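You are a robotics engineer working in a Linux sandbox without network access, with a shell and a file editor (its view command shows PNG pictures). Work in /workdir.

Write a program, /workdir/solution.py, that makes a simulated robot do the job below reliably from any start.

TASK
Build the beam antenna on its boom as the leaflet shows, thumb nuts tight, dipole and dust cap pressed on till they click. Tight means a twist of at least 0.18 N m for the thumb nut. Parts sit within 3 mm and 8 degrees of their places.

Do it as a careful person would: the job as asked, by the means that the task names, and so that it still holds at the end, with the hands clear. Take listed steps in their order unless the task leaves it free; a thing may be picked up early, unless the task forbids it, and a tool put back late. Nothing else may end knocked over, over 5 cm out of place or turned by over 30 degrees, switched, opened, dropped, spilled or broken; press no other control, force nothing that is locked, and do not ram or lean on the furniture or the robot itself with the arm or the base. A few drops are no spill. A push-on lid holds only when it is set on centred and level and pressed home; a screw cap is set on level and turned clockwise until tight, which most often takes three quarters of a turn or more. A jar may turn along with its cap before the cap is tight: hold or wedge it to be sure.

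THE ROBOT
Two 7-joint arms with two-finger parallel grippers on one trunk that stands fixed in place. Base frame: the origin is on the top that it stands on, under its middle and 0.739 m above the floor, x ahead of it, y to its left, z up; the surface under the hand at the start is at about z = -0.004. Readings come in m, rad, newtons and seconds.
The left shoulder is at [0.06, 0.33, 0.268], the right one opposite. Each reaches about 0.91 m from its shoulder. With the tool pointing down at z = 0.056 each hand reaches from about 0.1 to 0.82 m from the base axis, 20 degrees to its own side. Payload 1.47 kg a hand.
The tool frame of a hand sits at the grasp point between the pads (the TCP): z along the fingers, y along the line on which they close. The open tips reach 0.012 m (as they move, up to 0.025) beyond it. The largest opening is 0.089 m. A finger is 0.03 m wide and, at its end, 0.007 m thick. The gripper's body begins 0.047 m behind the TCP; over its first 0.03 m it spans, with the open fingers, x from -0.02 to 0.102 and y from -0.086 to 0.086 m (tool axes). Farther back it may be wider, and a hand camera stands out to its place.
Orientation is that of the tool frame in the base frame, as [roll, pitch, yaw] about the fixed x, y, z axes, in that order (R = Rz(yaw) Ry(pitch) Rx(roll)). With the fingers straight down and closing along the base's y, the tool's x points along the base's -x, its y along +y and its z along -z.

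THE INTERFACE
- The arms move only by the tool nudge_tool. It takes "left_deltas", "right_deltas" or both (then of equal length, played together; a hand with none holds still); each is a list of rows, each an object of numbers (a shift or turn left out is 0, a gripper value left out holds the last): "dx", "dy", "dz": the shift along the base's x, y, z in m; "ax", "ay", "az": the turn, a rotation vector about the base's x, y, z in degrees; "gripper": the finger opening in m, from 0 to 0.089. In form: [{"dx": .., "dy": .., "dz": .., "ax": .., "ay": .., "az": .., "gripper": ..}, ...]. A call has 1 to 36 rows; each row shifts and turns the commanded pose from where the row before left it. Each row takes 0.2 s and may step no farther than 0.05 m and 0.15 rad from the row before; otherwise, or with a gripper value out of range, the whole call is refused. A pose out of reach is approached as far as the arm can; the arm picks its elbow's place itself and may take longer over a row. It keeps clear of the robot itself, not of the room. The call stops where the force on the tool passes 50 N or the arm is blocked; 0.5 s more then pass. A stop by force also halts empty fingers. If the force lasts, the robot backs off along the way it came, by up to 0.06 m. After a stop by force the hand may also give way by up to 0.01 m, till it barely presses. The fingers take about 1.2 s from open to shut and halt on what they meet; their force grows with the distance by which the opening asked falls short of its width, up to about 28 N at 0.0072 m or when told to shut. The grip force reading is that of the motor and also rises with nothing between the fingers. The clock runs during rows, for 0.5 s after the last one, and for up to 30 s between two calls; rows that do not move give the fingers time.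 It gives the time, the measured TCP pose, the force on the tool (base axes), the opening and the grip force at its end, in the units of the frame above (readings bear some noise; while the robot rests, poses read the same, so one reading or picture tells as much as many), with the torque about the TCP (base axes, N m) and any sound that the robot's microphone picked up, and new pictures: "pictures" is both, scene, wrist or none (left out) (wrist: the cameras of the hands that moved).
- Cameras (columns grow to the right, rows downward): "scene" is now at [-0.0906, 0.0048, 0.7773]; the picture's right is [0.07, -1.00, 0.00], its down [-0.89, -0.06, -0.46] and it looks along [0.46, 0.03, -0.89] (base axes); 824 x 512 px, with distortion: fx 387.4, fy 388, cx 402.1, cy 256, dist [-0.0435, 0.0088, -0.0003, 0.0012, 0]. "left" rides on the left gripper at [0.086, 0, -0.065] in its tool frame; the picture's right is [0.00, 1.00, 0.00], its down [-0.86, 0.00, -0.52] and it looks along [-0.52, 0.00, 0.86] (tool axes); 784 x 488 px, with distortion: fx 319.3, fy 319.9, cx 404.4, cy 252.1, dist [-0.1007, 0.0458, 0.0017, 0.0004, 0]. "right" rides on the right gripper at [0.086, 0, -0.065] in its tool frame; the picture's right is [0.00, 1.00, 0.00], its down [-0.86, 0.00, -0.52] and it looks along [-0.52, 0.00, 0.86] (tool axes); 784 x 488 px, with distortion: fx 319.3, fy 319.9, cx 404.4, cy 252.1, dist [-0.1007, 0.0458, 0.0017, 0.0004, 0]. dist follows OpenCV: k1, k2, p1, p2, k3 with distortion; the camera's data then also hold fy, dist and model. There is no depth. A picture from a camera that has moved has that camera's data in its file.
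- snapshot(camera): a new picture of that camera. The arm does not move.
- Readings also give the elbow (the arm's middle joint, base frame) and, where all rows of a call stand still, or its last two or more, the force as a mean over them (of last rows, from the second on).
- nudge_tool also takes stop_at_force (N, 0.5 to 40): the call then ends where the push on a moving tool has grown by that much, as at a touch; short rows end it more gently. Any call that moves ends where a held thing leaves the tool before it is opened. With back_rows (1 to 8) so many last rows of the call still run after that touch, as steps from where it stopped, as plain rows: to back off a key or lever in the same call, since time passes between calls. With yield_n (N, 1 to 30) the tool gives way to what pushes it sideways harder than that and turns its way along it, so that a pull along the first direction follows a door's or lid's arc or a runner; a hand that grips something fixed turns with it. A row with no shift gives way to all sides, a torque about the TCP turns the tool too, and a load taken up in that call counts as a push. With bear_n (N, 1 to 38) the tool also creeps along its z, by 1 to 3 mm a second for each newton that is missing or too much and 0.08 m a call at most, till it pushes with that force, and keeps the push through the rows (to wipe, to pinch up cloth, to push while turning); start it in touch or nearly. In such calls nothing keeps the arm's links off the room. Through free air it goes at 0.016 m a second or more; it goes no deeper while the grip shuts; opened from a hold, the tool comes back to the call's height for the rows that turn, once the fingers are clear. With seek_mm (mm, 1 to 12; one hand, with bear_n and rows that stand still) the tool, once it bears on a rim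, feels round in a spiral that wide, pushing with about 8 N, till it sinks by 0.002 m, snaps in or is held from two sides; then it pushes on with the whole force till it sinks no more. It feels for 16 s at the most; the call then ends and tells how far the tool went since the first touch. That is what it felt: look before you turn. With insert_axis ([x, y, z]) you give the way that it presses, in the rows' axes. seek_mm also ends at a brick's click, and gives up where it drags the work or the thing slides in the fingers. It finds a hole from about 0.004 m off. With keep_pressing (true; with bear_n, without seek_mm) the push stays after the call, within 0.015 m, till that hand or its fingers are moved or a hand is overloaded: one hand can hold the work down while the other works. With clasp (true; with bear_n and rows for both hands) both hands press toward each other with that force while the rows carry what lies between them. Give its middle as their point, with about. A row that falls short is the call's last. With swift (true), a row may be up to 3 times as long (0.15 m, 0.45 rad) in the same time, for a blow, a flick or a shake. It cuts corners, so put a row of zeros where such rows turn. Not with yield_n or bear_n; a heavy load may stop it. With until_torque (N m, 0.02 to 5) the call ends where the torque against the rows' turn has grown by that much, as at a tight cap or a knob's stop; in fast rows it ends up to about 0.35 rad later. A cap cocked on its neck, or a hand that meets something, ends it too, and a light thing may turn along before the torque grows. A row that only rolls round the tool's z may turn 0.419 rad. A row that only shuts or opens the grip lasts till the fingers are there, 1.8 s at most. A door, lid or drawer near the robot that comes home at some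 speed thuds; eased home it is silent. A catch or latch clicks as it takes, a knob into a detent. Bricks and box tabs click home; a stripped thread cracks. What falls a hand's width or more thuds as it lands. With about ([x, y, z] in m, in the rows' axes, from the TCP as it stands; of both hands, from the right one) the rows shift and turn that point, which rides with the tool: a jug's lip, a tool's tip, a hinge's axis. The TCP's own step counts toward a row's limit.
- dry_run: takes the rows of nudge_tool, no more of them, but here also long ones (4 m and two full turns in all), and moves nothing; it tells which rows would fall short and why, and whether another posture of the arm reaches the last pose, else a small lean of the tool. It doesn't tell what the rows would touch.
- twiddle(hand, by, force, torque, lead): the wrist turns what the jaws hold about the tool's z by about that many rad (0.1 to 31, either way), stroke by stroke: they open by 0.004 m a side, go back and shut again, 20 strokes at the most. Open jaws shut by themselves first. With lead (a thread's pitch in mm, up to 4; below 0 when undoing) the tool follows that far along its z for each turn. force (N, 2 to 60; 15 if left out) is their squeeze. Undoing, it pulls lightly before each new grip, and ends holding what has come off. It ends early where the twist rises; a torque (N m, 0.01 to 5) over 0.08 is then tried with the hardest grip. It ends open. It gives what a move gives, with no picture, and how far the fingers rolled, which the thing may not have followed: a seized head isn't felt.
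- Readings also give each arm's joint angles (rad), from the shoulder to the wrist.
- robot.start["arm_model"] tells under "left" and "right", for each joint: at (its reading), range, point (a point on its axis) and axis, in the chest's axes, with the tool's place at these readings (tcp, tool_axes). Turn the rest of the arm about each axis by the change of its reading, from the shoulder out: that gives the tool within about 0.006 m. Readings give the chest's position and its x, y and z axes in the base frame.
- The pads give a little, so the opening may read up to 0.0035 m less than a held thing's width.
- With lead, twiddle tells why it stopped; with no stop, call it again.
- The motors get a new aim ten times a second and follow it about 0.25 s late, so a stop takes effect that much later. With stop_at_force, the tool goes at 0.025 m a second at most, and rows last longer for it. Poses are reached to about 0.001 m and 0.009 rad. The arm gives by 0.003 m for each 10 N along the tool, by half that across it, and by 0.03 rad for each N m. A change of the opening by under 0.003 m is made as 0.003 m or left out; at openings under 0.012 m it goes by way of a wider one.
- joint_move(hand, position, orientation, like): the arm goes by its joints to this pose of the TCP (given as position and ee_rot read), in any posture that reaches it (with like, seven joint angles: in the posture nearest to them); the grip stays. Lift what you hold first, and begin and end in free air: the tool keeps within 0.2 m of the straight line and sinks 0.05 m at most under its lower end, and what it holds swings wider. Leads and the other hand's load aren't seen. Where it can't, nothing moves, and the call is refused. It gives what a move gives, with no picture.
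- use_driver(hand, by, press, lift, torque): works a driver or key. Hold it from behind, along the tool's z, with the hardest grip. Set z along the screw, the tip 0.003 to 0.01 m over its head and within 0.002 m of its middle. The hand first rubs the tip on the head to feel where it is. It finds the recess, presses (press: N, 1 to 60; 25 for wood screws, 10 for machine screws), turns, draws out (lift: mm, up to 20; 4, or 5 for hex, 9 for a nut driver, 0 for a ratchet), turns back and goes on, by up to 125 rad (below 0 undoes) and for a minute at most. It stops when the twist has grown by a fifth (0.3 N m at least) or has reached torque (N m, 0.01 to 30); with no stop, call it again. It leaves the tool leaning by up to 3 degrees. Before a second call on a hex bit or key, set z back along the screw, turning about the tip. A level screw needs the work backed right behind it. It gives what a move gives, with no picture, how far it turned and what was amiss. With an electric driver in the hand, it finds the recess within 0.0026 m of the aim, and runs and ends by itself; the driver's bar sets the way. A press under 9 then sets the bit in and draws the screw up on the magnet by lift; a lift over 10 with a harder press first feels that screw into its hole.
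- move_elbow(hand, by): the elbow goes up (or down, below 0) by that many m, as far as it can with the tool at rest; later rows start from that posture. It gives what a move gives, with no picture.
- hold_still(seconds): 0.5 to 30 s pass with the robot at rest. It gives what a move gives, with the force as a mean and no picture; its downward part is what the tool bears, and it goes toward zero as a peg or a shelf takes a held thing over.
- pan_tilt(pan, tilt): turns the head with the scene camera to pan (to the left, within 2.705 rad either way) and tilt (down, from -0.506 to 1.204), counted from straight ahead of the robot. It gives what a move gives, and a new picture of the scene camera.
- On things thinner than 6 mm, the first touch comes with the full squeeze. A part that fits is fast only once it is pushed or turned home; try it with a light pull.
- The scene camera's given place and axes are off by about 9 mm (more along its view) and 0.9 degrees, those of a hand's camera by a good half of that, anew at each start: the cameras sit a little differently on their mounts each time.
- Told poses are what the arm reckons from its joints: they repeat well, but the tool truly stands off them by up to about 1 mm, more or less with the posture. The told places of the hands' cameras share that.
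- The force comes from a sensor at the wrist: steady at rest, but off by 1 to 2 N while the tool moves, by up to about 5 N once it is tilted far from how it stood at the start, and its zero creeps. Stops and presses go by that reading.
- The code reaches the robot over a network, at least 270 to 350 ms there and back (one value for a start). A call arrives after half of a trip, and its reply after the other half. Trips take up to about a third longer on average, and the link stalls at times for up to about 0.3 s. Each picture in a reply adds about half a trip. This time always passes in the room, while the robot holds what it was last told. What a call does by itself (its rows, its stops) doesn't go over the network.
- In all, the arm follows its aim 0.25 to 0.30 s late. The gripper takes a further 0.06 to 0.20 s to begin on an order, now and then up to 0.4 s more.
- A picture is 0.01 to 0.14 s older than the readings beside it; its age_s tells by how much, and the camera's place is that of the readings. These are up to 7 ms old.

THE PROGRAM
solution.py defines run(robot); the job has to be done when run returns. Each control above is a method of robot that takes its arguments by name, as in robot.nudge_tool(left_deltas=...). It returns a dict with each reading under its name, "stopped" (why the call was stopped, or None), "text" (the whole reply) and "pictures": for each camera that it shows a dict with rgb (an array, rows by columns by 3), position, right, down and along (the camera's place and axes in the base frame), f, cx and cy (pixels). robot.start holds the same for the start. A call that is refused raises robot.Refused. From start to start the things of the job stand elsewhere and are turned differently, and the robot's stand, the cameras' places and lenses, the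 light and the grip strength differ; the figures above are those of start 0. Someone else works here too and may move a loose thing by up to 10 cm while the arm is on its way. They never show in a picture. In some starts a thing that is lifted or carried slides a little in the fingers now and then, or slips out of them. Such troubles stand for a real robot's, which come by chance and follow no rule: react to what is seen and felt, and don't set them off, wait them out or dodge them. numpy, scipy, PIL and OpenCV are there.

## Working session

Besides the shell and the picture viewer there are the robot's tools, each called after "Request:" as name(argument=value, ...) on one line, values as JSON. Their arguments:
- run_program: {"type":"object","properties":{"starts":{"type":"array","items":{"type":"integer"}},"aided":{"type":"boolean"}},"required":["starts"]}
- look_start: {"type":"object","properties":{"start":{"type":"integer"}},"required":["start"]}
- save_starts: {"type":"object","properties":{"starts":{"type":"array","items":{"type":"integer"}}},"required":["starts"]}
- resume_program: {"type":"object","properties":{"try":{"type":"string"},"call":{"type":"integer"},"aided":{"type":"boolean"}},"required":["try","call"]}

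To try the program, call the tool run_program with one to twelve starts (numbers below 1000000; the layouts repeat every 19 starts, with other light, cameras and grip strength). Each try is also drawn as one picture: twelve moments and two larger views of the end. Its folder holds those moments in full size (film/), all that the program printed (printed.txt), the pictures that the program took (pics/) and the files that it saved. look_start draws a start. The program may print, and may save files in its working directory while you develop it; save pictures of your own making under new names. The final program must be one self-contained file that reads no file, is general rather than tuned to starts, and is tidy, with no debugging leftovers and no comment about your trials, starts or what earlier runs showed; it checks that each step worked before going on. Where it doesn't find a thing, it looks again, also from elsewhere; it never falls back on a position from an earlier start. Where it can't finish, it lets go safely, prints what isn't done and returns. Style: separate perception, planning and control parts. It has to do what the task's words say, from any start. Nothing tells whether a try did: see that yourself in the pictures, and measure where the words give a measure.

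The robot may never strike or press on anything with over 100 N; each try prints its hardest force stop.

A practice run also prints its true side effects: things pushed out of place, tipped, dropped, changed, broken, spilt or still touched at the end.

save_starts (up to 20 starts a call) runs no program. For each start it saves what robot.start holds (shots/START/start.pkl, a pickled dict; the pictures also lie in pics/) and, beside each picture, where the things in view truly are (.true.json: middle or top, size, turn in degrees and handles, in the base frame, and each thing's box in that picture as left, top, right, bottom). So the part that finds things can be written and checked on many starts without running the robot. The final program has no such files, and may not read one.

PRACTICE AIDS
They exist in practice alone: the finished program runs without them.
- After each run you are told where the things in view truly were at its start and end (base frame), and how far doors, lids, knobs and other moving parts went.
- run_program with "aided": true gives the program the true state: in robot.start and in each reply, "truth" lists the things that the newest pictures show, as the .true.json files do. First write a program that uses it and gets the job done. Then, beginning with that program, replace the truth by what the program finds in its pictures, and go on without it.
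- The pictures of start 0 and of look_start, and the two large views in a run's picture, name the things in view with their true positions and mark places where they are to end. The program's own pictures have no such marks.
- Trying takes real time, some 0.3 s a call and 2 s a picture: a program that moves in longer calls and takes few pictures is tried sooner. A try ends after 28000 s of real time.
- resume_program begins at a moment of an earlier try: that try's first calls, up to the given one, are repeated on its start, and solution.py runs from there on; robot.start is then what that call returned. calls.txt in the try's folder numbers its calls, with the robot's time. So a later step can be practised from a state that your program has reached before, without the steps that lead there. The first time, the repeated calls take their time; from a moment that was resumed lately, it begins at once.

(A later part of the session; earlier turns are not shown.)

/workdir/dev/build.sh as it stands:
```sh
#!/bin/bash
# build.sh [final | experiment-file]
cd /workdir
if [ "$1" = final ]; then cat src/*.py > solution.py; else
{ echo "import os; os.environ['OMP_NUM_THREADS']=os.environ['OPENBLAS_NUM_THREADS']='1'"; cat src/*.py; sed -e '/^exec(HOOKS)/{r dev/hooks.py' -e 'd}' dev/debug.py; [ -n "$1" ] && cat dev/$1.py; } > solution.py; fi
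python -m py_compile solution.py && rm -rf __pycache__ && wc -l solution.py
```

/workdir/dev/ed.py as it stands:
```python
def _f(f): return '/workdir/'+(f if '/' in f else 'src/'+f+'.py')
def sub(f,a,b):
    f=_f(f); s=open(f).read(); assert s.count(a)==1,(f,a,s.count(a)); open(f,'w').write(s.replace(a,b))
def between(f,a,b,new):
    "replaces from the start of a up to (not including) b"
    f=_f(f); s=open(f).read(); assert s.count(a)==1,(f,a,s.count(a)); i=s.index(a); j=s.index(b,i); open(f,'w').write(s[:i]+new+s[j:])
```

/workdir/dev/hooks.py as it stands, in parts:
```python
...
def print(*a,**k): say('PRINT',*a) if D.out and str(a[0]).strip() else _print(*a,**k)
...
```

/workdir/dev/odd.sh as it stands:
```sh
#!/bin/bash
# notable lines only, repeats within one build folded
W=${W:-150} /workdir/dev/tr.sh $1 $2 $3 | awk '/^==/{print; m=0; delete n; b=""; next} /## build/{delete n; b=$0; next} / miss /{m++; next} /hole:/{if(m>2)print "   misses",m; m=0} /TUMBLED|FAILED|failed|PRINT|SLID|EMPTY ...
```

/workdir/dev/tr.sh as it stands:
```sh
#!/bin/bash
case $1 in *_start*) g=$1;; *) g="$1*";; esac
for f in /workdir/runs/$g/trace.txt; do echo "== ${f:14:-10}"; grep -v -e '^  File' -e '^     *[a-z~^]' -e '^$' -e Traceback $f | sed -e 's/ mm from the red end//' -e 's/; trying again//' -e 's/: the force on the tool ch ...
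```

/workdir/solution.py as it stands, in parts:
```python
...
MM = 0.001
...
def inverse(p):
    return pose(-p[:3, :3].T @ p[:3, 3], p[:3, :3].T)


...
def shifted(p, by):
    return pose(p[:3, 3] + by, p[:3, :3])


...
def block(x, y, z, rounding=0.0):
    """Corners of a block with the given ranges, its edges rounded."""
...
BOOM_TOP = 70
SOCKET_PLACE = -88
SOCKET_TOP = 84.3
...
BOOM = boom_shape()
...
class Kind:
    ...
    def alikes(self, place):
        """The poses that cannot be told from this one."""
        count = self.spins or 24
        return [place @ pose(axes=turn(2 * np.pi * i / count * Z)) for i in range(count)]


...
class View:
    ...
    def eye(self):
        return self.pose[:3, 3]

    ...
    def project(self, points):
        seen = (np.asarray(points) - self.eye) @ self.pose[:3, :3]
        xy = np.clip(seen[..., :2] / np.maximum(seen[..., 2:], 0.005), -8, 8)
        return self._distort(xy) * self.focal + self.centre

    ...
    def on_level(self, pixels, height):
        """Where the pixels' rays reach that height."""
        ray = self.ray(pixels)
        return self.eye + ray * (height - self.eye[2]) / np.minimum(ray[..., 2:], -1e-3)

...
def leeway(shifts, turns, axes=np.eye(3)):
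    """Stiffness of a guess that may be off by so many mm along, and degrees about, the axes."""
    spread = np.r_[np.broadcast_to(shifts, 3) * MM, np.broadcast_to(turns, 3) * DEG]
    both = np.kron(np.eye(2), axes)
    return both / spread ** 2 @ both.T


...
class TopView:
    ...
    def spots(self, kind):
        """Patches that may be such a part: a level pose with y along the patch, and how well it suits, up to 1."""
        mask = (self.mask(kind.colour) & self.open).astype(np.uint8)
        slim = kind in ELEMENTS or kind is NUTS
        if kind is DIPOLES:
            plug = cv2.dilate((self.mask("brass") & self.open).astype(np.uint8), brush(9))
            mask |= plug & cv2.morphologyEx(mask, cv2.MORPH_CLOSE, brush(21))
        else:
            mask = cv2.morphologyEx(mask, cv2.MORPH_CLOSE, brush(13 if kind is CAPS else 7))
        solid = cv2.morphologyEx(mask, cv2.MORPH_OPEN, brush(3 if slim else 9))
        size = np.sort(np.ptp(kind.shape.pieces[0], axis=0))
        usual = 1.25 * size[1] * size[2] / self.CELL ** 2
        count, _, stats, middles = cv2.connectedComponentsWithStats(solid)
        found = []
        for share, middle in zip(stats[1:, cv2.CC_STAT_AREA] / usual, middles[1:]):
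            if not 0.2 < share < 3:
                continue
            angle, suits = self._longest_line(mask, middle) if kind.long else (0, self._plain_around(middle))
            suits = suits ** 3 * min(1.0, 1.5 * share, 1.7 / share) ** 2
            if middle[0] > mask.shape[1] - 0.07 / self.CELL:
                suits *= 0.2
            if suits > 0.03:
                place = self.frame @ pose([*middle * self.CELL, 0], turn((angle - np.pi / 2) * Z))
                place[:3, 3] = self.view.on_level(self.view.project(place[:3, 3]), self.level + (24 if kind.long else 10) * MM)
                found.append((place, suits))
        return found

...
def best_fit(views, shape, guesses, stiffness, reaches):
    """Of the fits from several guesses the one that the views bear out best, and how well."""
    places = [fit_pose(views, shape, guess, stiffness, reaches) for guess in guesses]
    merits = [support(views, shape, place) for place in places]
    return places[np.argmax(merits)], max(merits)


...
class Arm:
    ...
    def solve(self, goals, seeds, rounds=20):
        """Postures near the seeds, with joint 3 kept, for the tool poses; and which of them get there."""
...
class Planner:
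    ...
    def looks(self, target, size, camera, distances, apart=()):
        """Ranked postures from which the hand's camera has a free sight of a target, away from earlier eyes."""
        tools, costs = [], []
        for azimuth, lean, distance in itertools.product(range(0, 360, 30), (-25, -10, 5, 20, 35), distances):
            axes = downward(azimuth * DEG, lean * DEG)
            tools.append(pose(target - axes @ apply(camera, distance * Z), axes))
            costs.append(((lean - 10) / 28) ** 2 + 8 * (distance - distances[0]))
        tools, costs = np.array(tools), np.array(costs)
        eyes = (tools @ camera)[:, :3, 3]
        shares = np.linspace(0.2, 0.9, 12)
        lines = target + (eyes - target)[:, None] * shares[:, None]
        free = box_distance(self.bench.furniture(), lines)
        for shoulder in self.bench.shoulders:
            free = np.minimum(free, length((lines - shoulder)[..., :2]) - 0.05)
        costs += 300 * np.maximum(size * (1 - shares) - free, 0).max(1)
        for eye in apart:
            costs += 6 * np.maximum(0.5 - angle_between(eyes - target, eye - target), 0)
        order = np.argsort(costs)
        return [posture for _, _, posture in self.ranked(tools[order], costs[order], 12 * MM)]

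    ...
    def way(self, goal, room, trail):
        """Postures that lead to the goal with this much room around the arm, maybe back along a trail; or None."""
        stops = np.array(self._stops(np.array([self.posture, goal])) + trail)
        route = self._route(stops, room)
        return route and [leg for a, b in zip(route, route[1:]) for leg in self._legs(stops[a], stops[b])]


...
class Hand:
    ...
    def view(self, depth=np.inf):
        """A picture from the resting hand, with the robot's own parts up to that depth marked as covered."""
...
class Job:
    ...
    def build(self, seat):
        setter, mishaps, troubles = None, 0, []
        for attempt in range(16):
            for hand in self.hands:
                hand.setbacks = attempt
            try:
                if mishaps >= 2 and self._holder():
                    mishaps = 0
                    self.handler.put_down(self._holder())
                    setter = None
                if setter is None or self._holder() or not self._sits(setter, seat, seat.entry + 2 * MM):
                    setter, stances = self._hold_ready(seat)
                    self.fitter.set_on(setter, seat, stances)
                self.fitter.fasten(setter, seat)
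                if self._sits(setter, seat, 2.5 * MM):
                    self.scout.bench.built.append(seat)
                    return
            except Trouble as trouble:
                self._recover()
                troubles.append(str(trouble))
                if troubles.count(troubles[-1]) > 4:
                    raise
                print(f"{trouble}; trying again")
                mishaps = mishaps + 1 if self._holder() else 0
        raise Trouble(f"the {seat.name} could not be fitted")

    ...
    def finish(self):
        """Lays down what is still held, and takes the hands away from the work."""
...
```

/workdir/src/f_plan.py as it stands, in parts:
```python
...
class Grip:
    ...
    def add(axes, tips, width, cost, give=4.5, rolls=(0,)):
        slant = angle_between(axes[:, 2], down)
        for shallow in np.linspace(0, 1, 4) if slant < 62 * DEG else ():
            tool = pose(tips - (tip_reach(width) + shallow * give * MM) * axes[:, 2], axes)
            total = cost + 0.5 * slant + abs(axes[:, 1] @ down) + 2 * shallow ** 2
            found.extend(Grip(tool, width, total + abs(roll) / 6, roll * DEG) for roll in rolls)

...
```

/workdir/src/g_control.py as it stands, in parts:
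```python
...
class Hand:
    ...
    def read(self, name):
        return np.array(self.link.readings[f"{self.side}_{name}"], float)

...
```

```bash
cd /workdir && N=1 W=120 dev/odd.sh 031 | tail -32; cat src/*.py > /tmp/final.py; awk 'length>120{print FILENAME": "FNR": "length": "$0}' src/*.py; python -m pyflakes /tmp/final.py 2>&1 | head; python - <<'E'
import ast,re,collections
s=open('/tmp/final.py').read()
t=ast.parse(s)
names=set()
for n in ast.walk(t):
    if isinstance(n,(ast.FunctionDef,ast.ClassDef)): names.add(n.name)
    if isinstance(n,ast.Attribute) and isinstance(n.ctx,ast.Store): names.add(n.attr)
for n in t.body:
    if isinstance(n,ast.Assign):
        for x in ast.walk(n):
            if isinstance(x,ast.Name) and isinstance(x.ctx,ast.Store): names.add(x.id)
loads=collections.Counter()
for n in ast.walk(t):
    if isinstance(n,ast.Name) and isinstance(n.ctx,ast.Load): loads[n.id]+=1
    if isinstance(n,ast.Attribute) and isinstance(n.ctx,ast.Load): loads[n.attr]+=1
print([n for n in names if not loads[n]])
for f in ast.walk(t):
    if isinstance(f,ast.FunctionDef):
        used={x.id for x in ast.walk(f) if isinstance(x,ast.Name) and isinstance(x.ctx,ast.Load)}
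        st={x.id for x in ast.walk(f) if isinstance(x,ast.Name) and isinstance(x.ctx,ast.Store)}|{a.arg for a in f.args.args}
        u=st-used-{'_','self'}
        if u: print(f.name,u)
E
```

```text
392 660 ## build green element 271
411 696 inspect SLID [ 0.1 -1.3 0.2] sup 0.83 open 11.9 err [-0.5 0.6 -0.5] yaw -99.0 tilt 1
792 1944 ## build dust cap 106
858 2052 PRINT The antenna is built.
858 2052 END cpu 83
== 031_start93
   misses 6
275 417 ## build red element 31
295 449 inspect SLID [ 0. -1.6 0.3] sup 0.88 open 12.2 err [ 0.7 -0.2 1. ] yaw -89.0 tilt 0
400 613 ## build blue element 356
426 656 inspect SLID [ 0.1 -1.2 0.2] sup 0.78 open 12.2 err [ 0. -0.4 1.5] yaw -102.0 tilt 0
670 1646 ## build dipole 106
678 1661 identify dipole [215.9 283.6 12.7 | 52.6 -90.0 -138.6] 0.72 err [-0.1 0.6 0.7] yaw -176.0 tilt 90
691 1688 ## pass_on left
   misses 6
806 1862 ## build dust cap 106
874 1965 ## press_home right dust cap 106 mm fr
909 2016 PRINT The antenna is built.
909 2016 END cpu 71
== 031_start94
144 244 ## build saddle 271
167 288 inspect SLID [-1.9 -1.6 2.2] sup 0.77 open 24.0 err [ 0.1 0.7 -1.1] yaw 91.0 tilt 1
167 288 ## put_down right
351 603 ## build green element 271
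371 638 inspect SLID [ 0. -1.4 0.1] sup 0.84 open 12.0 err [-1.1 0.6 -0.1] yaw -69.0 tilt 0
677 1743 ## build dipole 106
685 1758 identify dipole [499.4 201.8 12.6 | -27.8 90.0 -40.4] 0.65 err [-0.6 0.8 1.6] yaw 167.0 tilt 90
697 1784 ## pass_on left
766 1897 ## build dust cap 106
821 1985 ## press_home right dust cap 106 mm fr
852 2033 PRINT The antenna is built.
852 2033 END cpu 81
src/b_shapes.py: 170: 121:                   (block((SOCKET_PLACE - 14.6, SOCKET_PLACE + 14.8), (-19.6, 19.6), (BOOM_TOP, SOCKET_TOP), 1), "black"),
src/c_view.py: 109: 126:         self.miss = offsets[best] + np.clip(0.25 * (after - before) / np.maximum(2 * top - before - after, 1e-6), -0.25, 0.25)
src/c_view.py: 178: 123:     rounds = [(reach, False) for reach in (30, 20, 12, 8, 4)] + [(reach, True) for reach in (14, 14, 10, 7, 5, 3, 3, 2, 2)]
src/d_find.py: 88: 127:                 place[:3, 3] = self.view.on_level(self.view.project(place[:3, 3]), self.level + (24 if kind.long else 10) * MM)
src/e_arm.py: 97: 124:             step = np.linalg.solve(slopes @ slopes.transpose(0, 2, 1) + 2e-5 * np.eye(6), slopes @ error[..., None])[..., 0]
src/f_plan.py: 90: 130:         """How far points are from the bench top, from all on it, and from the zones that the robot keeps free around its feet."""
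src/f_plan.py: 287: 122:         return postures[-1] if good.all() and smooth and to_bench.min() > 0.7 * room and to_robot.min() > 3 * MM else None
src/f_plan.py: 301: 121:         """The least level shift after which the tool can be drawn back by so much without its load catching the boom."""
src/f_plan.py: 445: 123:     for spin, lean, roll in itertools.product(range(0, 360, 30 if on_top else 180), range(-70, 71, 10), range(-42, 43, 7)):
src/h_job.py: 96: 124:         for targets in (((0.05, -0.12), (0.25, 0), (0.05, 0.1)), ((0.42, 0.22), (0.45, -0.05), (0.45, -0.3), (0.15, -0.3))):
src/h_job.py: 198: 127:         found, merit = best_fit([hand.view()], seat.kind.shape, guesses, leeway((0.2, 0.2, 2), (0.3, 0.3, 2)), (6, 4, 3, 2, 2))
src/h_job.py: 222: 123:         """Finds such a part and picks it up with the hand that gets at it best, unless that is shunned; gives the hand."""
src/h_job.py: 256: 123:         """Slides a hemmed-in part along with the shut fingers, from behind or by its top; gives whether there is a way."""
src/h_job.py: 422: 122:         tools = [shifted(hand.boom @ place @ inverse(hand.held), seat.rest * Z) for place in seat.kind.alikes(seat.place)]
python3.13: No module named pyflakes
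['__init__', 'run']
spots {'count'}
```

```bash
cd /workdir && cp -r src /tmp/src_031 && cat > /tmp/tidy.py <<'E'
import sys; sys.path.insert(0,'/workdir/dev')
from ed import *
sub('b_shapes','''                  (block((SOCKET_PLACE - 14.6, SOCKET_PLACE + 14.8), (-19.6, 19.6), (BOOM_TOP, SOCKET_TOP), 1), "black"),''',
'''                  (block((-14.6, 14.8), (-19.6, 19.6), (BOOM_TOP, SOCKET_TOP), 1) + SOCKET_PLACE * X, "black"),''')
sub('c_view','''        self.miss = offsets[best] + np.clip(0.25 * (after - before) / np.maximum(2 * top - before - after, 1e-6), -0.25, 0.25)
''','''        bend = np.maximum(2 * top - before - after, 1e-6)
        self.miss = offsets[best] + np.clip(0.25 * (after - before) / bend, -0.25, 0.25)
''')
sub('c_view','''    rounds = [(reach, False) for reach in (30, 20, 12, 8, 4)] + [(reach, True) for reach in (14, 14, 10, 7, 5, 3, 3, 2, 2)]
''','''    rounds = [(reach, False) for reach in (30, 20, 12, 8, 4)]
    rounds += [(reach, True) for reach in (14, 14, 10, 7, 5, 3, 3, 2, 2)]
''')
sub('d_find','''                place[:3, 3] = self.view.on_level(self.view.project(place[:3, 3]), self.level + (24 if kind.long else 10) * MM)
''','''                height = self.level + (24 if kind.long else 10) * MM
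                place[:3, 3] = self.view.on_level(self.view.project(place[:3, 3]), height)
''')
sub('d_find','count, _, stats, middles = cv2','_, _, stats, middles = cv2')
sub('e_arm','''            step = np.linalg.solve(slopes @ slopes.transpose(0, 2, 1) + 2e-5 * np.eye(6), slopes @ error[..., None])[..., 0]
''','''            normal = slopes @ slopes.transpose(0, 2, 1) + 2e-5 * np.eye(6)
            step = np.linalg.solve(normal, slopes @ error[..., None])[..., 0]
''')
sub('f_plan','How far points are from the bench top, from all on it, and from the zones that the robot keeps free around its feet.',
 "How far points are from the bench top, from all on it, and from the zones kept free around the arms' feet.")
sub('f_plan','''        return postures[-1] if good.all() and smooth and to_bench.min() > 0.7 * room and to_robot.min() > 3 * MM else None
''','''        clear = to_bench.min() > 0.7 * room and to_robot.min() > 3 * MM
        return postures[-1] if good.all() and smooth and clear else None
''')
sub('f_plan','The least level shift after which the tool can be drawn back by so much without its load catching the boom.',
 'The least level shift after which the tool can be drawn back so far without its load catching the boom.')
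sub('f_plan','''    tools, costs = [], []
    for spin, lean, roll in itertools.product(range(0, 360, 30 if on_top else 180), range(-70, 71, 10), range(-42, 43, 7)):
''','''    spins = range(0, 360, 30 if on_top else 180)
    tools, costs = [], []
    for spin, lean, roll in itertools.product(spins, range(-70, 71, 10), range(-42, 43, 7)):
''')
sub('h_job','''        for targets in (((0.05, -0.12), (0.25, 0), (0.05, 0.1)), ((0.42, 0.22), (0.45, -0.05), (0.45, -0.3), (0.15, -0.3))):
''','''        near = (0.05, -0.12), (0.25, 0), (0.05, 0.1)
        far = (0.42, 0.22), (0.45, -0.05), (0.45, -0.3), (0.15, -0.3)
        for targets in (near, far):
''')
sub('h_job','''        found, merit = best_fit([hand.view()], seat.kind.shape, guesses, leeway((0.2, 0.2, 2), (0.3, 0.3, 2)), (6, 4, 3, 2, 2))
''','''        stiffness = leeway((0.2, 0.2, 2), (0.3, 0.3, 2))
        found, merit = best_fit([hand.view()], seat.kind.shape, guesses, stiffness, (6, 4, 3, 2, 2))
''')
sub('h_job','Finds such a part and picks it up with the hand that gets at it best, unless that is shunned; gives the hand.',
 'Finds such a part and picks it up; gives the hand, which is the better placed one unless that is shunned.')
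sub('h_job','Slides a hemmed-in part along with the shut fingers, from behind or by its top; gives whether there is a way.',
 'Slides a hemmed-in part with the shut fingers, from behind or by its top; gives whether there is a way.')
sub('h_job','''        tools = [shifted(hand.boom @ place @ inverse(hand.held), seat.rest * Z) for place in seat.kind.alikes(seat.place)]
''','''        places = seat.kind.alikes(seat.place)
        tools = [shifted(hand.boom @ place @ inverse(hand.held), seat.rest * Z) for place in places]
''')
sub('h_job','''    except Trouble as trouble:
        print(f"Stopped: {trouble}.")
    if job.scout.bench:
        job.finish()
''','''    except Exception as trouble:  # Whatever ends the job, the hands still have to let go and clear off.
        print(f"Stopped: {trouble}.")
    if job.scout.bench:
        job.finish()
''')
E
python /tmp/tidy.py; awk 'length>120{print FILENAME": "FNR": "length}' src/*.py; dev/build.sh final; grep -n -i -E "trial|start [0-9]|debug|truth|aided|earlier run|open\(" solution.py; python -c "
import solution; print(len(solution.BOOM.points))"; rm -rf __pycache__
```

```text
2376 solution.py
2624
```

Request:
run_program(starts=[200,201,202,203,204,205,206,207,208,209,210,211], aided=false)

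```text
start 200: the program ran to its end; ended at 2178 s after 920 calls; force stops 0; side effects: none; picture: runs/032_start200/film.png
truly, at the start (base frame, m): element saddle middle [0.4, -0.111, 0.004], turned -161.0 degrees; red element middle [0.164, 0.17, 0.015], turned -63.0 degrees; element saddle middle [0.5, -0.512, 0.008], turned 84.0 degrees; gold element middle [0.13, 0.237, 0.015], turned -63.0 degrees; element saddle middle [0.572, -0.375, 0.004], turned 53.0 degrees; green element middle [0.182, 0.136, 0.015], turned -63.0 degrees; element saddle middle [0.386, -0.445, 0.012], turned -101.0 degrees; blue element middle [0.147, 0.203, 0.015], turned -63.0 degrees; thumb nut middle [0.218, -0.276, 0.0], turned 87.0 degrees; thumb nut middle [0.315, -0.453, 0.008], turned 64.0 degrees; thumb nut middle [0.252, -0.528, 0.0], turned 133.0 degrees; loop dipole middle [0.202, 0.095, 0.024], turned -63.0 degrees; dust cap middle [0.43, -0.284, 0.001], turned 35.0 degrees; antenna leaflet middle [0.555, -0.123, 0.126], turned -86.0 degrees; parts board middle [0.382, -0.478, -0.003], turned -83.0 degrees; antenna boom middle [0.315, -0.169, 0.041], turned -84.0 degrees
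truly, at the end (base frame, m): element saddle middle [0.297, -0.006, 0.067], turned -84.0 degrees; red element middle [0.297, -0.006, 0.077], turned -84.0 degrees; element saddle middle [0.323, -0.245, 0.067], turned 97.0 degrees; gold element middle [0.314, -0.162, 0.077], turned -83.0 degrees; element saddle middle [0.332, -0.33, 0.067], turned 97.0 degrees; green element middle [0.324, -0.245, 0.077], turned -81.0 degrees; element saddle middle [0.314, -0.161, 0.067], turned -83.0 degrees; blue element middle [0.333, -0.329, 0.077], turned -84.0 degrees; thumb nut middle [0.297, -0.007, 0.088], turned 159.0 degrees; thumb nut middle [0.314, -0.161, 0.088], turned 164.0 degrees; thumb nut middle [0.323, -0.245, 0.088], turned 66.0 degrees; thumb nut middle [0.332, -0.33, 0.088], turned 168.0 degrees; loop dipole middle [0.305, -0.081, 0.088], turned -84.0 degrees; dust cap middle [0.305, -0.081, 0.105], turned 49.0 degrees; teal channel crystal middle [0.221, 0.538, 0.019], turned -84.0 degrees; blade fuse middle [0.274, 0.544, 0.017], turned -84.0 degrees
The antenna is built.

start 201: the program ran to its end; ended at 700 s after 308 calls; force stops 0; side effects: none; picture: runs/032_start201/film.png
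truly, at the start (base frame, m): element saddle middle [0.268, -0.238, 0.005], turned 2.0 degrees; red element middle [0.394, 0.289, 0.017], turned -61.0 degrees; element saddle middle [0.36, -0.589, 0.005], turned 37.0 degrees; gold element middle [0.356, 0.355, 0.017], turned -61.0 degrees; green element middle [0.412, 0.256, 0.017], turned -61.0 degrees; element saddle middle [0.191, -0.365, 0.005], turned 170.0 degrees; blue element middle [0.375, 0.322, 0.017], turned -61.0 degrees; thumb nut middle [0.468, -0.532, 0.002], turned -25.0 degrees; thumb nut middle [0.152, -0.173, 0.002], turned 156.0 degrees; thumb nut middle [0.456, -0.311, 0.01], turned 133.0 degrees; thumb nut middle [0.537, -0.362, 0.002], turned -32.0 degrees; loop dipole middle [0.435, 0.216, 0.025], turned -61.0 degrees; dust cap middle [0.266, -0.556, 0.002], turned -153.0 degrees; parts board middle [0.391, -0.404, -0.001], turned -88.0 degrees; element rest middle [0.398, 0.281, 0.005], turned -61.0 degrees; antenna leaflet middle [0.611, -0.059, 0.127], turned -88.0 degrees
truly, at the end (base frame, m): element saddle middle [0.357, -0.213, 0.005], turned 2.0 degrees; red element middle [0.394, 0.289, 0.017], turned -61.0 degrees; element saddle middle [0.36, -0.589, 0.005], turned 37.0 degrees; gold element middle [0.356, 0.355, 0.017], turned -61.0 degrees; element saddle middle [0.35, -0.053, 0.068], turned -92.0 degrees; green element middle [0.412, 0.256, 0.017], turned -61.0 degrees; element saddle middle [0.356, 0.101, 0.068], turned -92.0 degrees; blue element middle [0.375, 0.322, 0.017], turned -61.0 degrees; thumb nut middle [0.468, -0.532, 0.002], turned -25.0 degrees; thumb nut middle [0.152, -0.173, 0.002], turned 156.0 degrees; thumb nut middle [0.456, -0.311, 0.01],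 turned 133.0 degrees; thumb nut middle [0.537, -0.362, 0.002], turned -32.0 degrees; loop dipole middle [0.435, 0.216, 0.025], turned -61.0 degrees; dust cap middle [0.266, -0.556, 0.002], turned -153.0 degrees; orange link plug middle [0.261, 0.577, 0.018], turned -88.0 degrees; white link plug middle [0.264, 0.517, 0.018], turned -88.0 degrees
the left arm has no clear way; trying again
the left arm has no clear way; trying again
the left arm has no clear way; trying again
the left arm has no clear way; trying again
Stopped: the left arm has no clear way.
Not done: saddle 271 mm from the red end, saddle 356 mm from the red end, red element 31 mm from the red end, gold element 186 mm from the red end, green element 271 mm from the red end, blue element 356 mm from the red end, thumb nut 31 mm from the red end, thumb nut 186 mm from the red end, thumb nut 271 mm from the red end, thumb nut 356 mm from the red end, dipole 106 mm from the red end, dust cap 106 mm from the red end

start 202: the program ran to its end; ended at 2463 s after 1187 calls; force stops 0; side effects: none; picture: runs/032_start202/film.png
truly, at the start (base frame, m): element saddle middle [0.257, -0.188, 0.006], turned -48.0 degrees; red element middle [0.291, 0.397, 0.017], turned -58.0 degrees; element saddle middle [0.64, -0.147, 0.006], turned 30.0 degrees; gold element middle [0.251, 0.462, 0.017], turned -58.0 degrees; element saddle middle [0.24, -0.048, 0.006], turned -7.0 degrees; green element middle [0.311, 0.365, 0.017], turned -58.0 degrees; element saddle middle [0.358, -0.487, 0.006], turned -32.0 degrees; blue element middle [0.271, 0.429, 0.017], turned -58.0 degrees; thumb nut middle [0.306, -0.348, 0.002], turned -175.0 degrees; thumb nut middle [0.238, -0.131,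 0.002], turned 62.0 degrees; thumb nut middle [0.493, -0.068, 0.002], turned -101.0 degrees; thumb nut middle [0.454, -0.408, 0.002], turned 38.0 degrees; loop dipole middle [0.335, 0.325, 0.026], turned -58.0 degrees; dust cap middle [0.475, -0.451, 0.003], turned 16.0 degrees; antenna boom middle [0.377, 0.03, 0.043], turned -85.0 degrees; parts board middle [0.428, -0.299, -0.001], turned -85.0 degrees
truly, at the end (base frame, m): element saddle middle [0.376, 0.038, 0.069], turned -85.0 degrees; red element middle [0.362, 0.193, 0.079], turned -85.0 degrees; element saddle middle [0.384, -0.046, 0.069], turned 95.0 degrees; gold element middle [0.376, 0.038, 0.079], turned -85.0 degrees; element saddle middle [0.362, 0.192, 0.069], turned -85.0 degrees; green element middle [0.384, -0.046, 0.079], turned -84.0 degrees; element saddle middle [0.392, -0.132, 0.069], turned 96.0 degrees; blue element middle [0.391, -0.132, 0.079], turned -83.0 degrees; thumb nut middle [0.384, -0.047, 0.09], turned 126.0 degrees; thumb nut middle [0.362, 0.192, 0.09], turned 8.0 degrees; thumb nut middle [0.376, 0.038, 0.09], turned -114.0 degrees; thumb nut middle [0.392, -0.131, 0.09], turned 76.0 degrees; loop dipole middle [0.369, 0.117, 0.09], turned 95.0 degrees; dust cap middle [0.369, 0.117, 0.107], turned 63.0 degrees; plan key middle [0.258, 0.554, 0.026], turned -85.0 degrees; steward radio middle [0.223, -0.716, 0.074], turned -82.0 degrees
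the dipole 106 mm from the red end does not find its mate; trying again
the dipole 106 mm from the red end does not find its mate; trying again
the dipole has been moved; trying again
The antenna is built.

start 203: the program ran to its end; ended at 1918 s after 825 calls; force stops 0; side effects: none; picture: runs/032_start203/film.png
truly, at the start (base frame, m): element saddle middle [0.547, -0.252, 0.008], turned -168.0 degrees; red element middle [0.445, 0.477, 0.019], turned -98.0 degrees; element saddle middle [0.199, -0.214, 0.008], turned -161.0 degrees; gold element middle [0.455, 0.552, 0.019], turned -98.0 degrees; element saddle middle [0.218, 0.062, 0.008], turned -15.0 degrees; green element middle [0.44, 0.439, 0.019], turned -98.0 degrees; element saddle middle [0.291, -0.365, 0.008], turned -5.0 degrees; blue element middle [0.45, 0.515, 0.019], turned -98.0 degrees; thumb nut middle [0.422, 0.112, 0.004], turned 4.0 degrees; thumb nut middle [0.36, -0.393, 0.004], turned -175.0 degrees; thumb nut middle [0.504, -0.17, 0.004], turned -88.0 degrees; thumb nut middle [0.608, -0.301, 0.004], turned -156.0 degrees; loop dipole middle [0.434, 0.394, 0.028], turned -98.0 degrees; dust cap middle [0.195, -0.162, 0.005], turned 171.0 degrees; antenna leaflet middle [0.551, 0.125, 0.13], turned -87.0 degrees; parts board middle [0.36, -0.211, 0.001], turned -87.0 degrees
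truly, at the end (base frame, m): element saddle middle [0.331, -0.042, 0.071], turned -87.0 degrees; red element middle [0.317, 0.283, 0.081], turned -87.0 degrees; element saddle middle [0.324, 0.128, 0.071], turned -87.0 degrees; gold element middle [0.324, 0.127, 0.081], turned 93.0 degrees; element saddle middle [0.316, 0.283, 0.071], turned -87.0 degrees; green element middle [0.328, 0.043, 0.081], turned -87.0 degrees; element saddle middle [0.328, 0.043, 0.071], turned 93.0 degrees; blue element middle [0.332, -0.042, 0.081], turned 92.0 degrees; thumb nut middle [0.317, 0.282, 0.092], turned 36.0 degrees; thumb nut middle [0.328, 0.043, 0.092], turned -82.0 degrees; thumb nut middle [0.324, 0.128, 0.092], turned -35.0 degrees; thumb nut middle [0.332, -0.042, 0.092], turned -107.0 degrees; loop dipole middle [0.32, 0.207, 0.092], turned -87.0 degrees; dust cap middle [0.32, 0.207, 0.109], turned -158.0 degrees; steward radio middle [0.245, -0.615, 0.076], turned -89.0 degrees; steward radio middle [0.355, -0.609, 0.076], turned -85.0 degrees
The antenna is built.

start 204: the program ran to its end; ended at 2018 s after 875 calls; force stops 0; side effects: none; picture: runs/032_start204/film.png
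truly, at the start (base frame, m): element saddle middle [0.48, -0.299, 0.003], turned -65.0 degrees; red element middle [0.267, 0.26, 0.014], turned -88.0 degrees; element saddle middle [0.192, -0.233, 0.003], turned 102.0 degrees; gold element middle [0.264, 0.336, 0.014], turned -88.0 degrees; element saddle middle [0.162, -0.408, 0.003], turned 115.0 degrees; green element middle [0.269, 0.222, 0.014], turned -88.0 degrees; element saddle middle [0.5, -0.512, 0.007], turned -99.0 degrees; blue element middle [0.266, 0.298, 0.014], turned -88.0 degrees; thumb nut middle [0.575, -0.365, -0.001], turned -178.0 degrees; thumb nut middle [0.474, -0.243, -0.001], turned -38.0 degrees; thumb nut middle [0.174, -0.338, -0.001], turned 54.0 degrees; loop dipole middle [0.271, 0.176, 0.023], turned -88.0 degrees; dust cap middle [0.393, -0.524, 0.008], turned 79.0 degrees; parts board middle [0.399, -0.438, -0.004], turned -90.0 degrees; antenna leaflet middle [0.63, -0.102, 0.125], turned -90.0 degrees; antenna boom middle [0.376, -0.106, 0.04], turned -90.0 degrees
truly, at the end (base frame, m): element saddle middle [0.376, -0.099, 0.066], turned 90.0 degrees; red element middle [0.376, 0.057, 0.076], turned -90.0 degrees; element saddle middle [0.375, 0.057, 0.066], turned 91.0 degrees; gold element middle [0.376, -0.098, 0.076], turned -90.0 degrees; element saddle middle [0.376, -0.184, 0.066], turned 90.0 degrees; green element middle [0.377, -0.184, 0.076], turned -90.0 degrees; element saddle middle [0.377, -0.268, 0.066], turned -90.0 degrees; blue element middle [0.377, -0.268, 0.076], turned -90.0 degrees; thumb nut middle [0.377, -0.268, 0.087], turned 159.0 degrees; thumb nut middle [0.376, -0.098, 0.087], turned -39.0 degrees; thumb nut middle [0.377, -0.183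, 0.087], turned -67.0 degrees; thumb nut middle [0.375, 0.057, 0.087], turned 11.0 degrees; loop dipole middle [0.376, -0.018, 0.087], turned -90.0 degrees; dust cap middle [0.376, -0.018, 0.104], turned -152.0 degrees; orange link plug middle [0.301, 0.546, 0.015], turned -90.0 degrees; black link plug middle [0.301, 0.606, 0.015], turned -90.0 degrees
The antenna is built.

start 205: the program ran to its end; ended at 1869 s after 794 calls; force stops 0; side effects: none; picture: runs/032_start205/film.png
truly, at the start (base frame, m): element saddle middle [0.204, -0.338, 0.006], turned -52.0 degrees; red element middle [0.272, 0.303, 0.017], turned -64.0 degrees; element saddle middle [0.484, -0.454, 0.01], turned 65.0 degrees; gold element middle [0.24, 0.371, 0.017], turned -64.0 degrees; element saddle middle [0.245, -0.476, 0.006], turned 64.0 degrees; green element middle [0.289, 0.269, 0.017], turned -64.0 degrees; element saddle middle [0.523, -0.321, 0.006], turned 19.0 degrees; blue element middle [0.256, 0.337, 0.017], turned -64.0 degrees; thumb nut middle [0.452, -0.115, 0.002], turned 71.0 degrees; thumb nut middle [0.278, -0.288, 0.01], turned -14.0 degrees; thumb nut middle [0.18, -0.011, 0.002], turned -22.0 degrees; loop dipole middle [0.309, 0.227, 0.026], turned -64.0 degrees; dust cap middle [0.119, -0.14, 0.003], turned -135.0 degrees; parts board middle [0.381, -0.359, -0.001], turned -85.0 degrees; antenna leaflet middle [0.574, 0.022, 0.128], turned -86.0 degrees; antenna boom middle [0.335, -0.029, 0.043], turned -85.0 degrees
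truly, at the end (base frame, m): element saddle middle [0.322, 0.133, 0.069], turned 95.0 degrees; red element middle [0.322, 0.133, 0.079], turned -85.0 degrees; element saddle middle [0.347, -0.191, 0.069], turned 94.0 degrees; gold element middle [0.334, -0.022, 0.079], turned -85.0 degrees; element saddle middle [0.341, -0.106, 0.069], turned 95.0 degrees; green element middle [0.341, -0.106, 0.079], turned -86.0 degrees; element saddle middle [0.334, -0.022, 0.069], turned 95.0 degrees; blue element middle [0.347, -0.191, 0.079], turned 94.0 degrees; thumb nut middle [0.334, -0.022, 0.09], turned 53.0 degrees; thumb nut middle [0.341, -0.107, 0.09], turned -152.0 degrees; thumb nut middle [0.348, -0.191, 0.09], turned -30.0 degrees; thumb nut middle [0.322, 0.133, 0.09], turned -27.0 degrees; loop dipole middle [0.328, 0.058, 0.09], turned -86.0 degrees; dust cap middle [0.328, 0.058, 0.107], turned -133.0 degrees; plan key middle [0.223, 0.496, 0.026], turned -85.0 degrees; white link plug middle [0.218, 0.556, 0.018], turned -85.0 degrees
The antenna is built.

start 206: the program ran to its end; ended at 1958 s after 807 calls; force stops 0; side effects: none; picture: runs/032_start206/film.png
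truly, at the start (base frame, m): element saddle middle [0.268, -0.436, 0.013], turned -116.0 degrees; red element middle [0.481, 0.308, 0.016], turned -99.0 degrees; element saddle middle [0.137, -0.227, 0.005], turned 98.0 degrees; gold element middle [0.493, 0.383, 0.016], turned -99.0 degrees; green element middle [0.475, 0.271, 0.016], turned -99.0 degrees; element saddle middle [0.187, -0.07, 0.005], turned -36.0 degrees; blue element middle [0.487, 0.346, 0.016], turned -99.0 degrees; thumb nut middle [0.109, -0.136, 0.001], turned -131.0 degrees; thumb nut middle [0.475, -0.325, 0.001], turned -137.0 degrees; thumb nut middle [0.399, -0.332, 0.001], turned -172.0 degrees; thumb nut middle [0.383, -0.468, 0.001], turned -103.0 degrees; loop dipole middle [0.468, 0.225, 0.024], turned -99.0 degrees; dust cap middle [0.382, -0.409, 0.001], turned 33.0 degrees; antenna leaflet middle [0.524, -0.067, 0.126], turned -109.0 degrees; antenna boom middle [0.312, -0.023, 0.042], turned -104.0 degrees; parts board middle [0.239, -0.351, -0.002], turned -103.0 degrees
truly, at the end (base frame, m): element saddle middle [0.273, -0.18, 0.068], turned -104.0 degrees; red element middle [0.35, 0.135, 0.078], turned -104.0 degrees; element saddle middle [0.35, 0.135, 0.068], turned 76.0 degrees; gold element middle [0.314, -0.016, 0.078], turned -105.0 degrees; element saddle middle [0.294, -0.098, 0.068], turned -103.0 degrees; green element middle [0.293, -0.097, 0.078], turned -103.0 degrees; element saddle middle [0.313, -0.016, 0.068], turned -105.0 degrees; blue element middle [0.273, -0.18, 0.078], turned -105.0 degrees; thumb nut middle [0.35, 0.135, 0.089], turned -58.0 degrees; thumb nut middle [0.273, -0.181, 0.089], turned -113.0 degrees; thumb nut middle [0.293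, -0.098, 0.089], turned -115.0 degrees; thumb nut middle [0.314, -0.015, 0.089], turned -73.0 degrees; loop dipole middle [0.333, 0.062, 0.088], turned -104.0 degrees; dust cap middle [0.333, 0.062, 0.106], turned 138.0 degrees; plan key middle [0.374, 0.51, 0.025], turned -104.0 degrees; steward radio middle [0.132, -0.73, 0.072], turned -102.0 degrees
The antenna is built.

start 207: the program ran to its end; ended at 2167 s after 956 calls; force stops 0; side effects: none; picture: runs/032_start207/film.png
truly, at the start (base frame, m): element saddle middle [0.516, -0.377, 0.002], turned -16.0 degrees; red element middle [0.326, 0.377, 0.014], turned -89.0 degrees; element saddle middle [0.171, -0.088, 0.002], turned 44.0 degrees; gold element middle [0.325, 0.453, 0.014], turned -89.0 degrees; element saddle middle [0.254, -0.022, 0.002], turned 2.0 degrees; green element middle [0.327, 0.339, 0.014], turned -89.0 degrees; element saddle middle [0.143, -0.215, 0.002], turned 83.0 degrees; blue element middle [0.325, 0.415, 0.014], turned -89.0 degrees; thumb nut middle [0.465, -0.255, -0.001], turned -155.0 degrees; thumb nut middle [0.241, -0.344, 0.007], turned -159.0 degrees; thumb nut middle [0.29, -0.221, 0.007], turned -134.0 degrees; thumb nut middle [0.173, -0.38, -0.001], turned -60.0 degrees; loop dipole middle [0.216, 0.283, 0.008], turned -176.0 degrees; dust cap middle [0.339, -0.344, 0.007], turned 154.0 degrees; antenna leaflet middle [0.593, -0.017, 0.124], turned -102.0 degrees; parts board middle [0.319, -0.319, -0.004], turned -102.0 degrees
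truly, at the end (base frame, m): element saddle middle [0.336, -0.149, 0.065], turned 78.0 degrees; red element middle [0.403, 0.169, 0.076], turned -103.0 degrees; element saddle middle [0.371, 0.016, 0.065], turned 78.0 degrees; gold element middle [0.371, 0.017, 0.076], turned -103.0 degrees; element saddle middle [0.404, 0.169, 0.065], turned 78.0 degrees; green element middle [0.354, -0.066, 0.076], turned -102.0 degrees; element saddle middle [0.353, -0.066, 0.065], turned 78.0 degrees; blue element middle [0.335, -0.149, 0.076], turned -102.0 degrees; thumb nut middle [0.403, 0.169, 0.087], turned -158.0 degrees; thumb nut middle [0.371, 0.017, 0.087], turned -157.0 degrees; thumb nut middle [0.353, -0.066, 0.087], turned -177.0 degrees; thumb nut middle [0.336, -0.149, 0.087], turned 31.0 degrees; loop dipole middle [0.388, 0.095, 0.086], turned 78.0 degrees; dust cap middle [0.388, 0.095, 0.103], turned -169.0 degrees; steward radio middle [0.214, -0.703, 0.07], turned -100.0 degrees; steward radio middle [0.106, -0.68, 0.07], turned -104.0 degrees
the right arm stopped: stopped (right hand): the held thing left the tool; the commanded pose is now the measured one; trying again
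The antenna is built.

start 208: the program ran to its end; ended at 2014 s after 862 calls; force stops 0; side effects: none; picture: runs/032_start208/film.png
truly, at the start (base frame, m): element saddle middle [0.155, 0.061, 0.009], turned 79.0 degrees; red element middle [0.354, 0.391, 0.02], turned -69.0 degrees; element saddle middle [0.237, 0.016, 0.009], turned 179.0 degrees; gold element middle [0.327, 0.462, 0.02], turned -69.0 degrees; element saddle middle [0.48, -0.277, 0.012], turned 145.0 degrees; green element middle [0.367, 0.355, 0.02], turned -69.0 degrees; element saddle middle [0.135, -0.24, 0.009], turned 91.0 degrees; blue element middle [0.34, 0.426, 0.02], turned -69.0 degrees; thumb nut middle [0.249, -0.363, 0.013], turned -167.0 degrees; thumb nut middle [0.14, -0.125, 0.005], turned 148.0 degrees; thumb nut middle [0.445, -0.077, 0.005], turned -152.0 degrees; thumb nut middle [0.496, -0.436, 0.005], turned -161.0 degrees; loop dipole middle [0.5, 0.201, 0.013], turned 167.0 degrees; dust cap middle [0.209, -0.079, 0.005], turned -101.0 degrees; antenna leaflet middle [0.603, -0.011, 0.131], turned -99.0 degrees; antenna boom middle [0.352, 0.024, 0.046], turned -99.0 degrees
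truly, at the end (base frame, m): element saddle middle [0.376, 0.185, 0.072], turned -98.0 degrees; red element middle [0.376, 0.186, 0.082], turned -99.0 degrees; element saddle middle [0.353, 0.032, 0.072], turned -99.0 degrees; gold element middle [0.353, 0.032, 0.082], turned -99.0 degrees; element saddle middle [0.34, -0.052, 0.072], turned -99.0 degrees; green element middle [0.34, -0.052, 0.082], turned -99.0 degrees; element saddle middle [0.328, -0.136, 0.072], turned 81.0 degrees; blue element middle [0.327, -0.136, 0.082], turned -99.0 degrees; thumb nut middle [0.34, -0.052, 0.093], turned -157.0 degrees; thumb nut middle [0.376, 0.185, 0.093], turned -124.0 degrees; thumb nut middle [0.353, 0.032, 0.093], turned -164.0 degrees; thumb nut middle [0.327, -0.136, 0.093], turned -126.0 degrees; loop dipole middle [0.365, 0.111, 0.093], turned -99.0 degrees; dust cap middle [0.365, 0.111, 0.11], turned -157.0 degrees; steward radio middle [0.24, -0.697, 0.076], turned -97.0 degrees; steward radio middle [0.131, -0.68, 0.076], turned -101.0 degrees
The antenna is built.

start 209: the program ran to its end; ended at 1450 s after 709 calls; force stops 0; side effects: none; picture: runs/032_start209/film.png
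truly, at the start (base frame, m): element saddle middle [0.216, 0.057, 0.004], turned 132.0 degrees; red element middle [0.308, 0.356, 0.015], turned -75.0 degrees; element saddle middle [0.383, -0.179, 0.005], turned 66.0 degrees; gold element middle [0.289, 0.429, 0.015], turned -75.0 degrees; element saddle middle [0.246, -0.425, 0.004], turned -128.0 degrees; green element middle [0.317, 0.319, 0.015], turned -75.0 degrees; element saddle middle [0.226, -0.348, 0.004], turned -26.0 degrees; blue element middle [0.298, 0.393, 0.015], turned -75.0 degrees; thumb nut middle [0.133, -0.145, 0.0], turned 118.0 degrees; thumb nut middle [0.17, -0.26, 0.0], turned 101.0 degrees; thumb nut middle [0.576, -0.236, 0.0], turned 118.0 degrees; thumb nut middle [0.511, -0.2, 0.0], turned 178.0 degrees; loop dipole middle [0.329, 0.275, 0.023], turned -75.0 degrees; dust cap middle [0.334, -0.464, 0.0], turned -11.0 degrees; element rest middle [0.31, 0.347, 0.003], turned -75.0 degrees; antenna boom middle [0.313, 0.019, 0.041], turned -82.0 degrees
truly, at the end (base frame, m): element saddle middle [0.216, 0.057, 0.004], turned 132.0 degrees; red element middle [0.308, 0.356, 0.015], turned -75.0 degrees; element saddle middle [0.324, -0.057, 0.067], turned -82.0 degrees; gold element middle [0.289, 0.429, 0.015], turned -75.0 degrees; element saddle middle [0.312, 0.027, 0.067], turned -82.0 degrees; green element middle [0.317, 0.319, 0.015], turned -75.0 degrees; element saddle middle [0.29, 0.18, 0.067], turned -83.0 degrees; blue element middle [0.298, 0.393, 0.015], turned -75.0 degrees; thumb nut middle [0.133, -0.145, 0.0], turned 118.0 degrees; thumb nut middle [0.17, -0.26, 0.0], turned 101.0 degrees; thumb nut middle [0.576, -0.236, 0.0], turned 118.0 degrees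; thumb nut middle [0.511, -0.2, 0.0], turned 178.0 degrees; loop dipole middle [0.329, 0.275, 0.023], turned -75.0 degrees; dust cap middle [0.334, -0.464, 0.0], turned -11.0 degrees; steward radio middle [0.304, -0.719, 0.071], turned -84.0 degrees; steward radio middle [0.413, -0.703, 0.071], turned -80.0 degrees
the saddle has been moved; trying again
the left arm has no clear way; trying again
the left arm has no clear way; trying again
the left arm has no clear way; trying again
the left arm has no clear way; trying again
Stopped: the left arm has no clear way.
Not done: saddle 356 mm from the red end, red element 31 mm from the red end, gold element 186 mm from the red end, green element 271 mm from the red end, blue element 356 mm from the red end, thumb nut 31 mm from the red end, thumb nut 186 mm from the red end, thumb nut 271 mm from the red end, thumb nut 356 mm from the red end, dipole 106 mm from the red end, dust cap 106 mm from the red end

start 210: the program ran to its end; ended at 1813 s after 772 calls; force stops 0; side effects: none; picture: runs/032_start210/film.png
truly, at the start (base frame, m): element saddle middle [0.28, -0.227, 0.012], turned -28.0 degrees; red element middle [0.374, 0.375, 0.019], turned -91.0 degrees; element saddle middle [0.63, -0.357, 0.008], turned 110.0 degrees; gold element middle [0.375, 0.451, 0.019], turned -91.0 degrees; element saddle middle [0.485, -0.023, 0.008], turned -92.0 degrees; green element middle [0.373, 0.337, 0.019], turned -91.0 degrees; element saddle middle [0.463, -0.467, 0.008], turned 30.0 degrees; blue element middle [0.375, 0.413, 0.019], turned -91.0 degrees; thumb nut middle [0.319, -0.276, 0.012], turned -176.0 degrees; thumb nut middle [0.33, -0.336, 0.012], turned -116.0 degrees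; thumb nut middle [0.201, -0.379, 0.004], turned 117.0 degrees; thumb nut middle [0.504, -0.309, 0.006], turned -12.0 degrees; loop dipole middle [0.324, 0.276, 0.018], turned -126.0 degrees; dust cap middle [0.461, -0.365, 0.013], turned 28.0 degrees; antenna boom middle [0.365, 0.017, 0.045], turned -88.0 degrees; parts board middle [0.395, -0.291, 0.001], turned -87.0 degrees
truly, at the end (base frame, m): element saddle middle [0.359, 0.179, 0.071], turned 92.0 degrees; red element middle [0.359, 0.179, 0.081], turned -87.0 degrees; element saddle middle [0.368, -0.06, 0.071], turned 92.0 degrees; gold element middle [0.365, 0.025, 0.081], turned 92.0 degrees; element saddle middle [0.365, 0.024, 0.071], turned -88.0 degrees; green element middle [0.368, -0.06, 0.081], turned -88.0 degrees; element saddle middle [0.371, -0.146, 0.071], turned 92.0 degrees; blue element middle [0.37, -0.146, 0.081], turned -88.0 degrees; thumb nut middle [0.365, 0.024, 0.092], turned -134.0 degrees; thumb nut middle [0.368, -0.061, 0.092], turned -117.0 degrees; thumb nut middle [0.359, 0.179, 0.092], turned 75.0 degrees; thumb nut middle [0.371, -0.146, 0.092], turned 21.0 degrees; loop dipole middle [0.362, 0.104, 0.092], turned 92.0 degrees; dust cap middle [0.362, 0.104, 0.109], turned 51.0 degrees; plan key middle [0.276, 0.546, 0.028], turned -88.0 degrees; steward radio middle [0.278, -0.717, 0.076], turned -90.0 degrees
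The antenna is built.

start 211: the program ran to its end; ended at 2360 s after 1038 calls; force stops 0; side effects: none; picture: runs/032_start211/film.png
truly, at the start (base frame, m): element saddle middle [0.558, -0.153, 0.006], turned 28.0 degrees; red element middle [0.448, 0.546, 0.017], turned -83.0 degrees; element saddle middle [0.388, 0.082, 0.006], turned 93.0 degrees; gold element middle [0.439, 0.622, 0.017], turned -83.0 degrees; element saddle middle [0.235, -0.054, 0.014], turned -34.0 degrees; green element middle [0.452, 0.508, 0.017], turned -83.0 degrees; element saddle middle [0.473, -0.098, 0.006], turned -20.0 degrees; blue element middle [0.443, 0.584, 0.017], turned -83.0 degrees; thumb nut middle [0.15, 0.092, 0.002], turned -91.0 degrees; thumb nut middle [0.219, -0.244, 0.004], turned -161.0 degrees; thumb nut middle [0.339, -0.097, 0.01], turned 68.0 degrees; thumb nut middle [0.069, -0.207, 0.002], turned -2.0 degrees; loop dipole middle [0.458, 0.463, 0.026], turned -83.0 degrees; dust cap middle [0.129, -0.073, 0.003], turned -124.0 degrees; parts board middle [0.294, -0.145, -0.001], turned -94.0 degrees; antenna leaflet middle [0.538, 0.184, 0.128], turned -94.0 degrees
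truly, at the end (base frame, m): element saddle middle [0.287, 0.026, 0.069], turned 86.0 degrees; red element middle [0.312, 0.35, 0.079], turned -94.0 degrees; element saddle middle [0.3, 0.195, 0.069], turned 85.0 degrees; gold element middle [0.3, 0.195, 0.079], turned -95.0 degrees; element saddle middle [0.312, 0.35, 0.069], turned 86.0 degrees; green element middle [0.294, 0.111, 0.079], turned -94.0 degrees; element saddle middle [0.293, 0.111, 0.069], turned 86.0 degrees; blue element middle [0.287, 0.026, 0.079], turned -95.0 degrees; thumb nut middle [0.312, 0.35, 0.09], turned 92.0 degrees; thumb nut middle [0.3, 0.195, 0.09], turned -10.0 degrees; thumb nut middle [0.293, 0.111, 0.09], turned 88.0 degrees; thumb nut middle [0.287, 0.026, 0.09], turned 33.0 degrees; loop dipole middle [0.306, 0.275, 0.09], turned -95.0 degrees; dust cap middle [0.306, 0.275, 0.107], turned 153.0 degrees; steward radio middle [0.24, -0.54, 0.074], turned -92.0 degrees; steward radio middle [0.13, -0.531, 0.074], turned -96.0 degrees
the right arm stopped: stopped (right hand): the held thing left the tool; the commanded pose is now the measured one; trying again
the saddle had to be slid into the open; trying again
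the green element slipped out of the fingers; trying again
The antenna is built.
```

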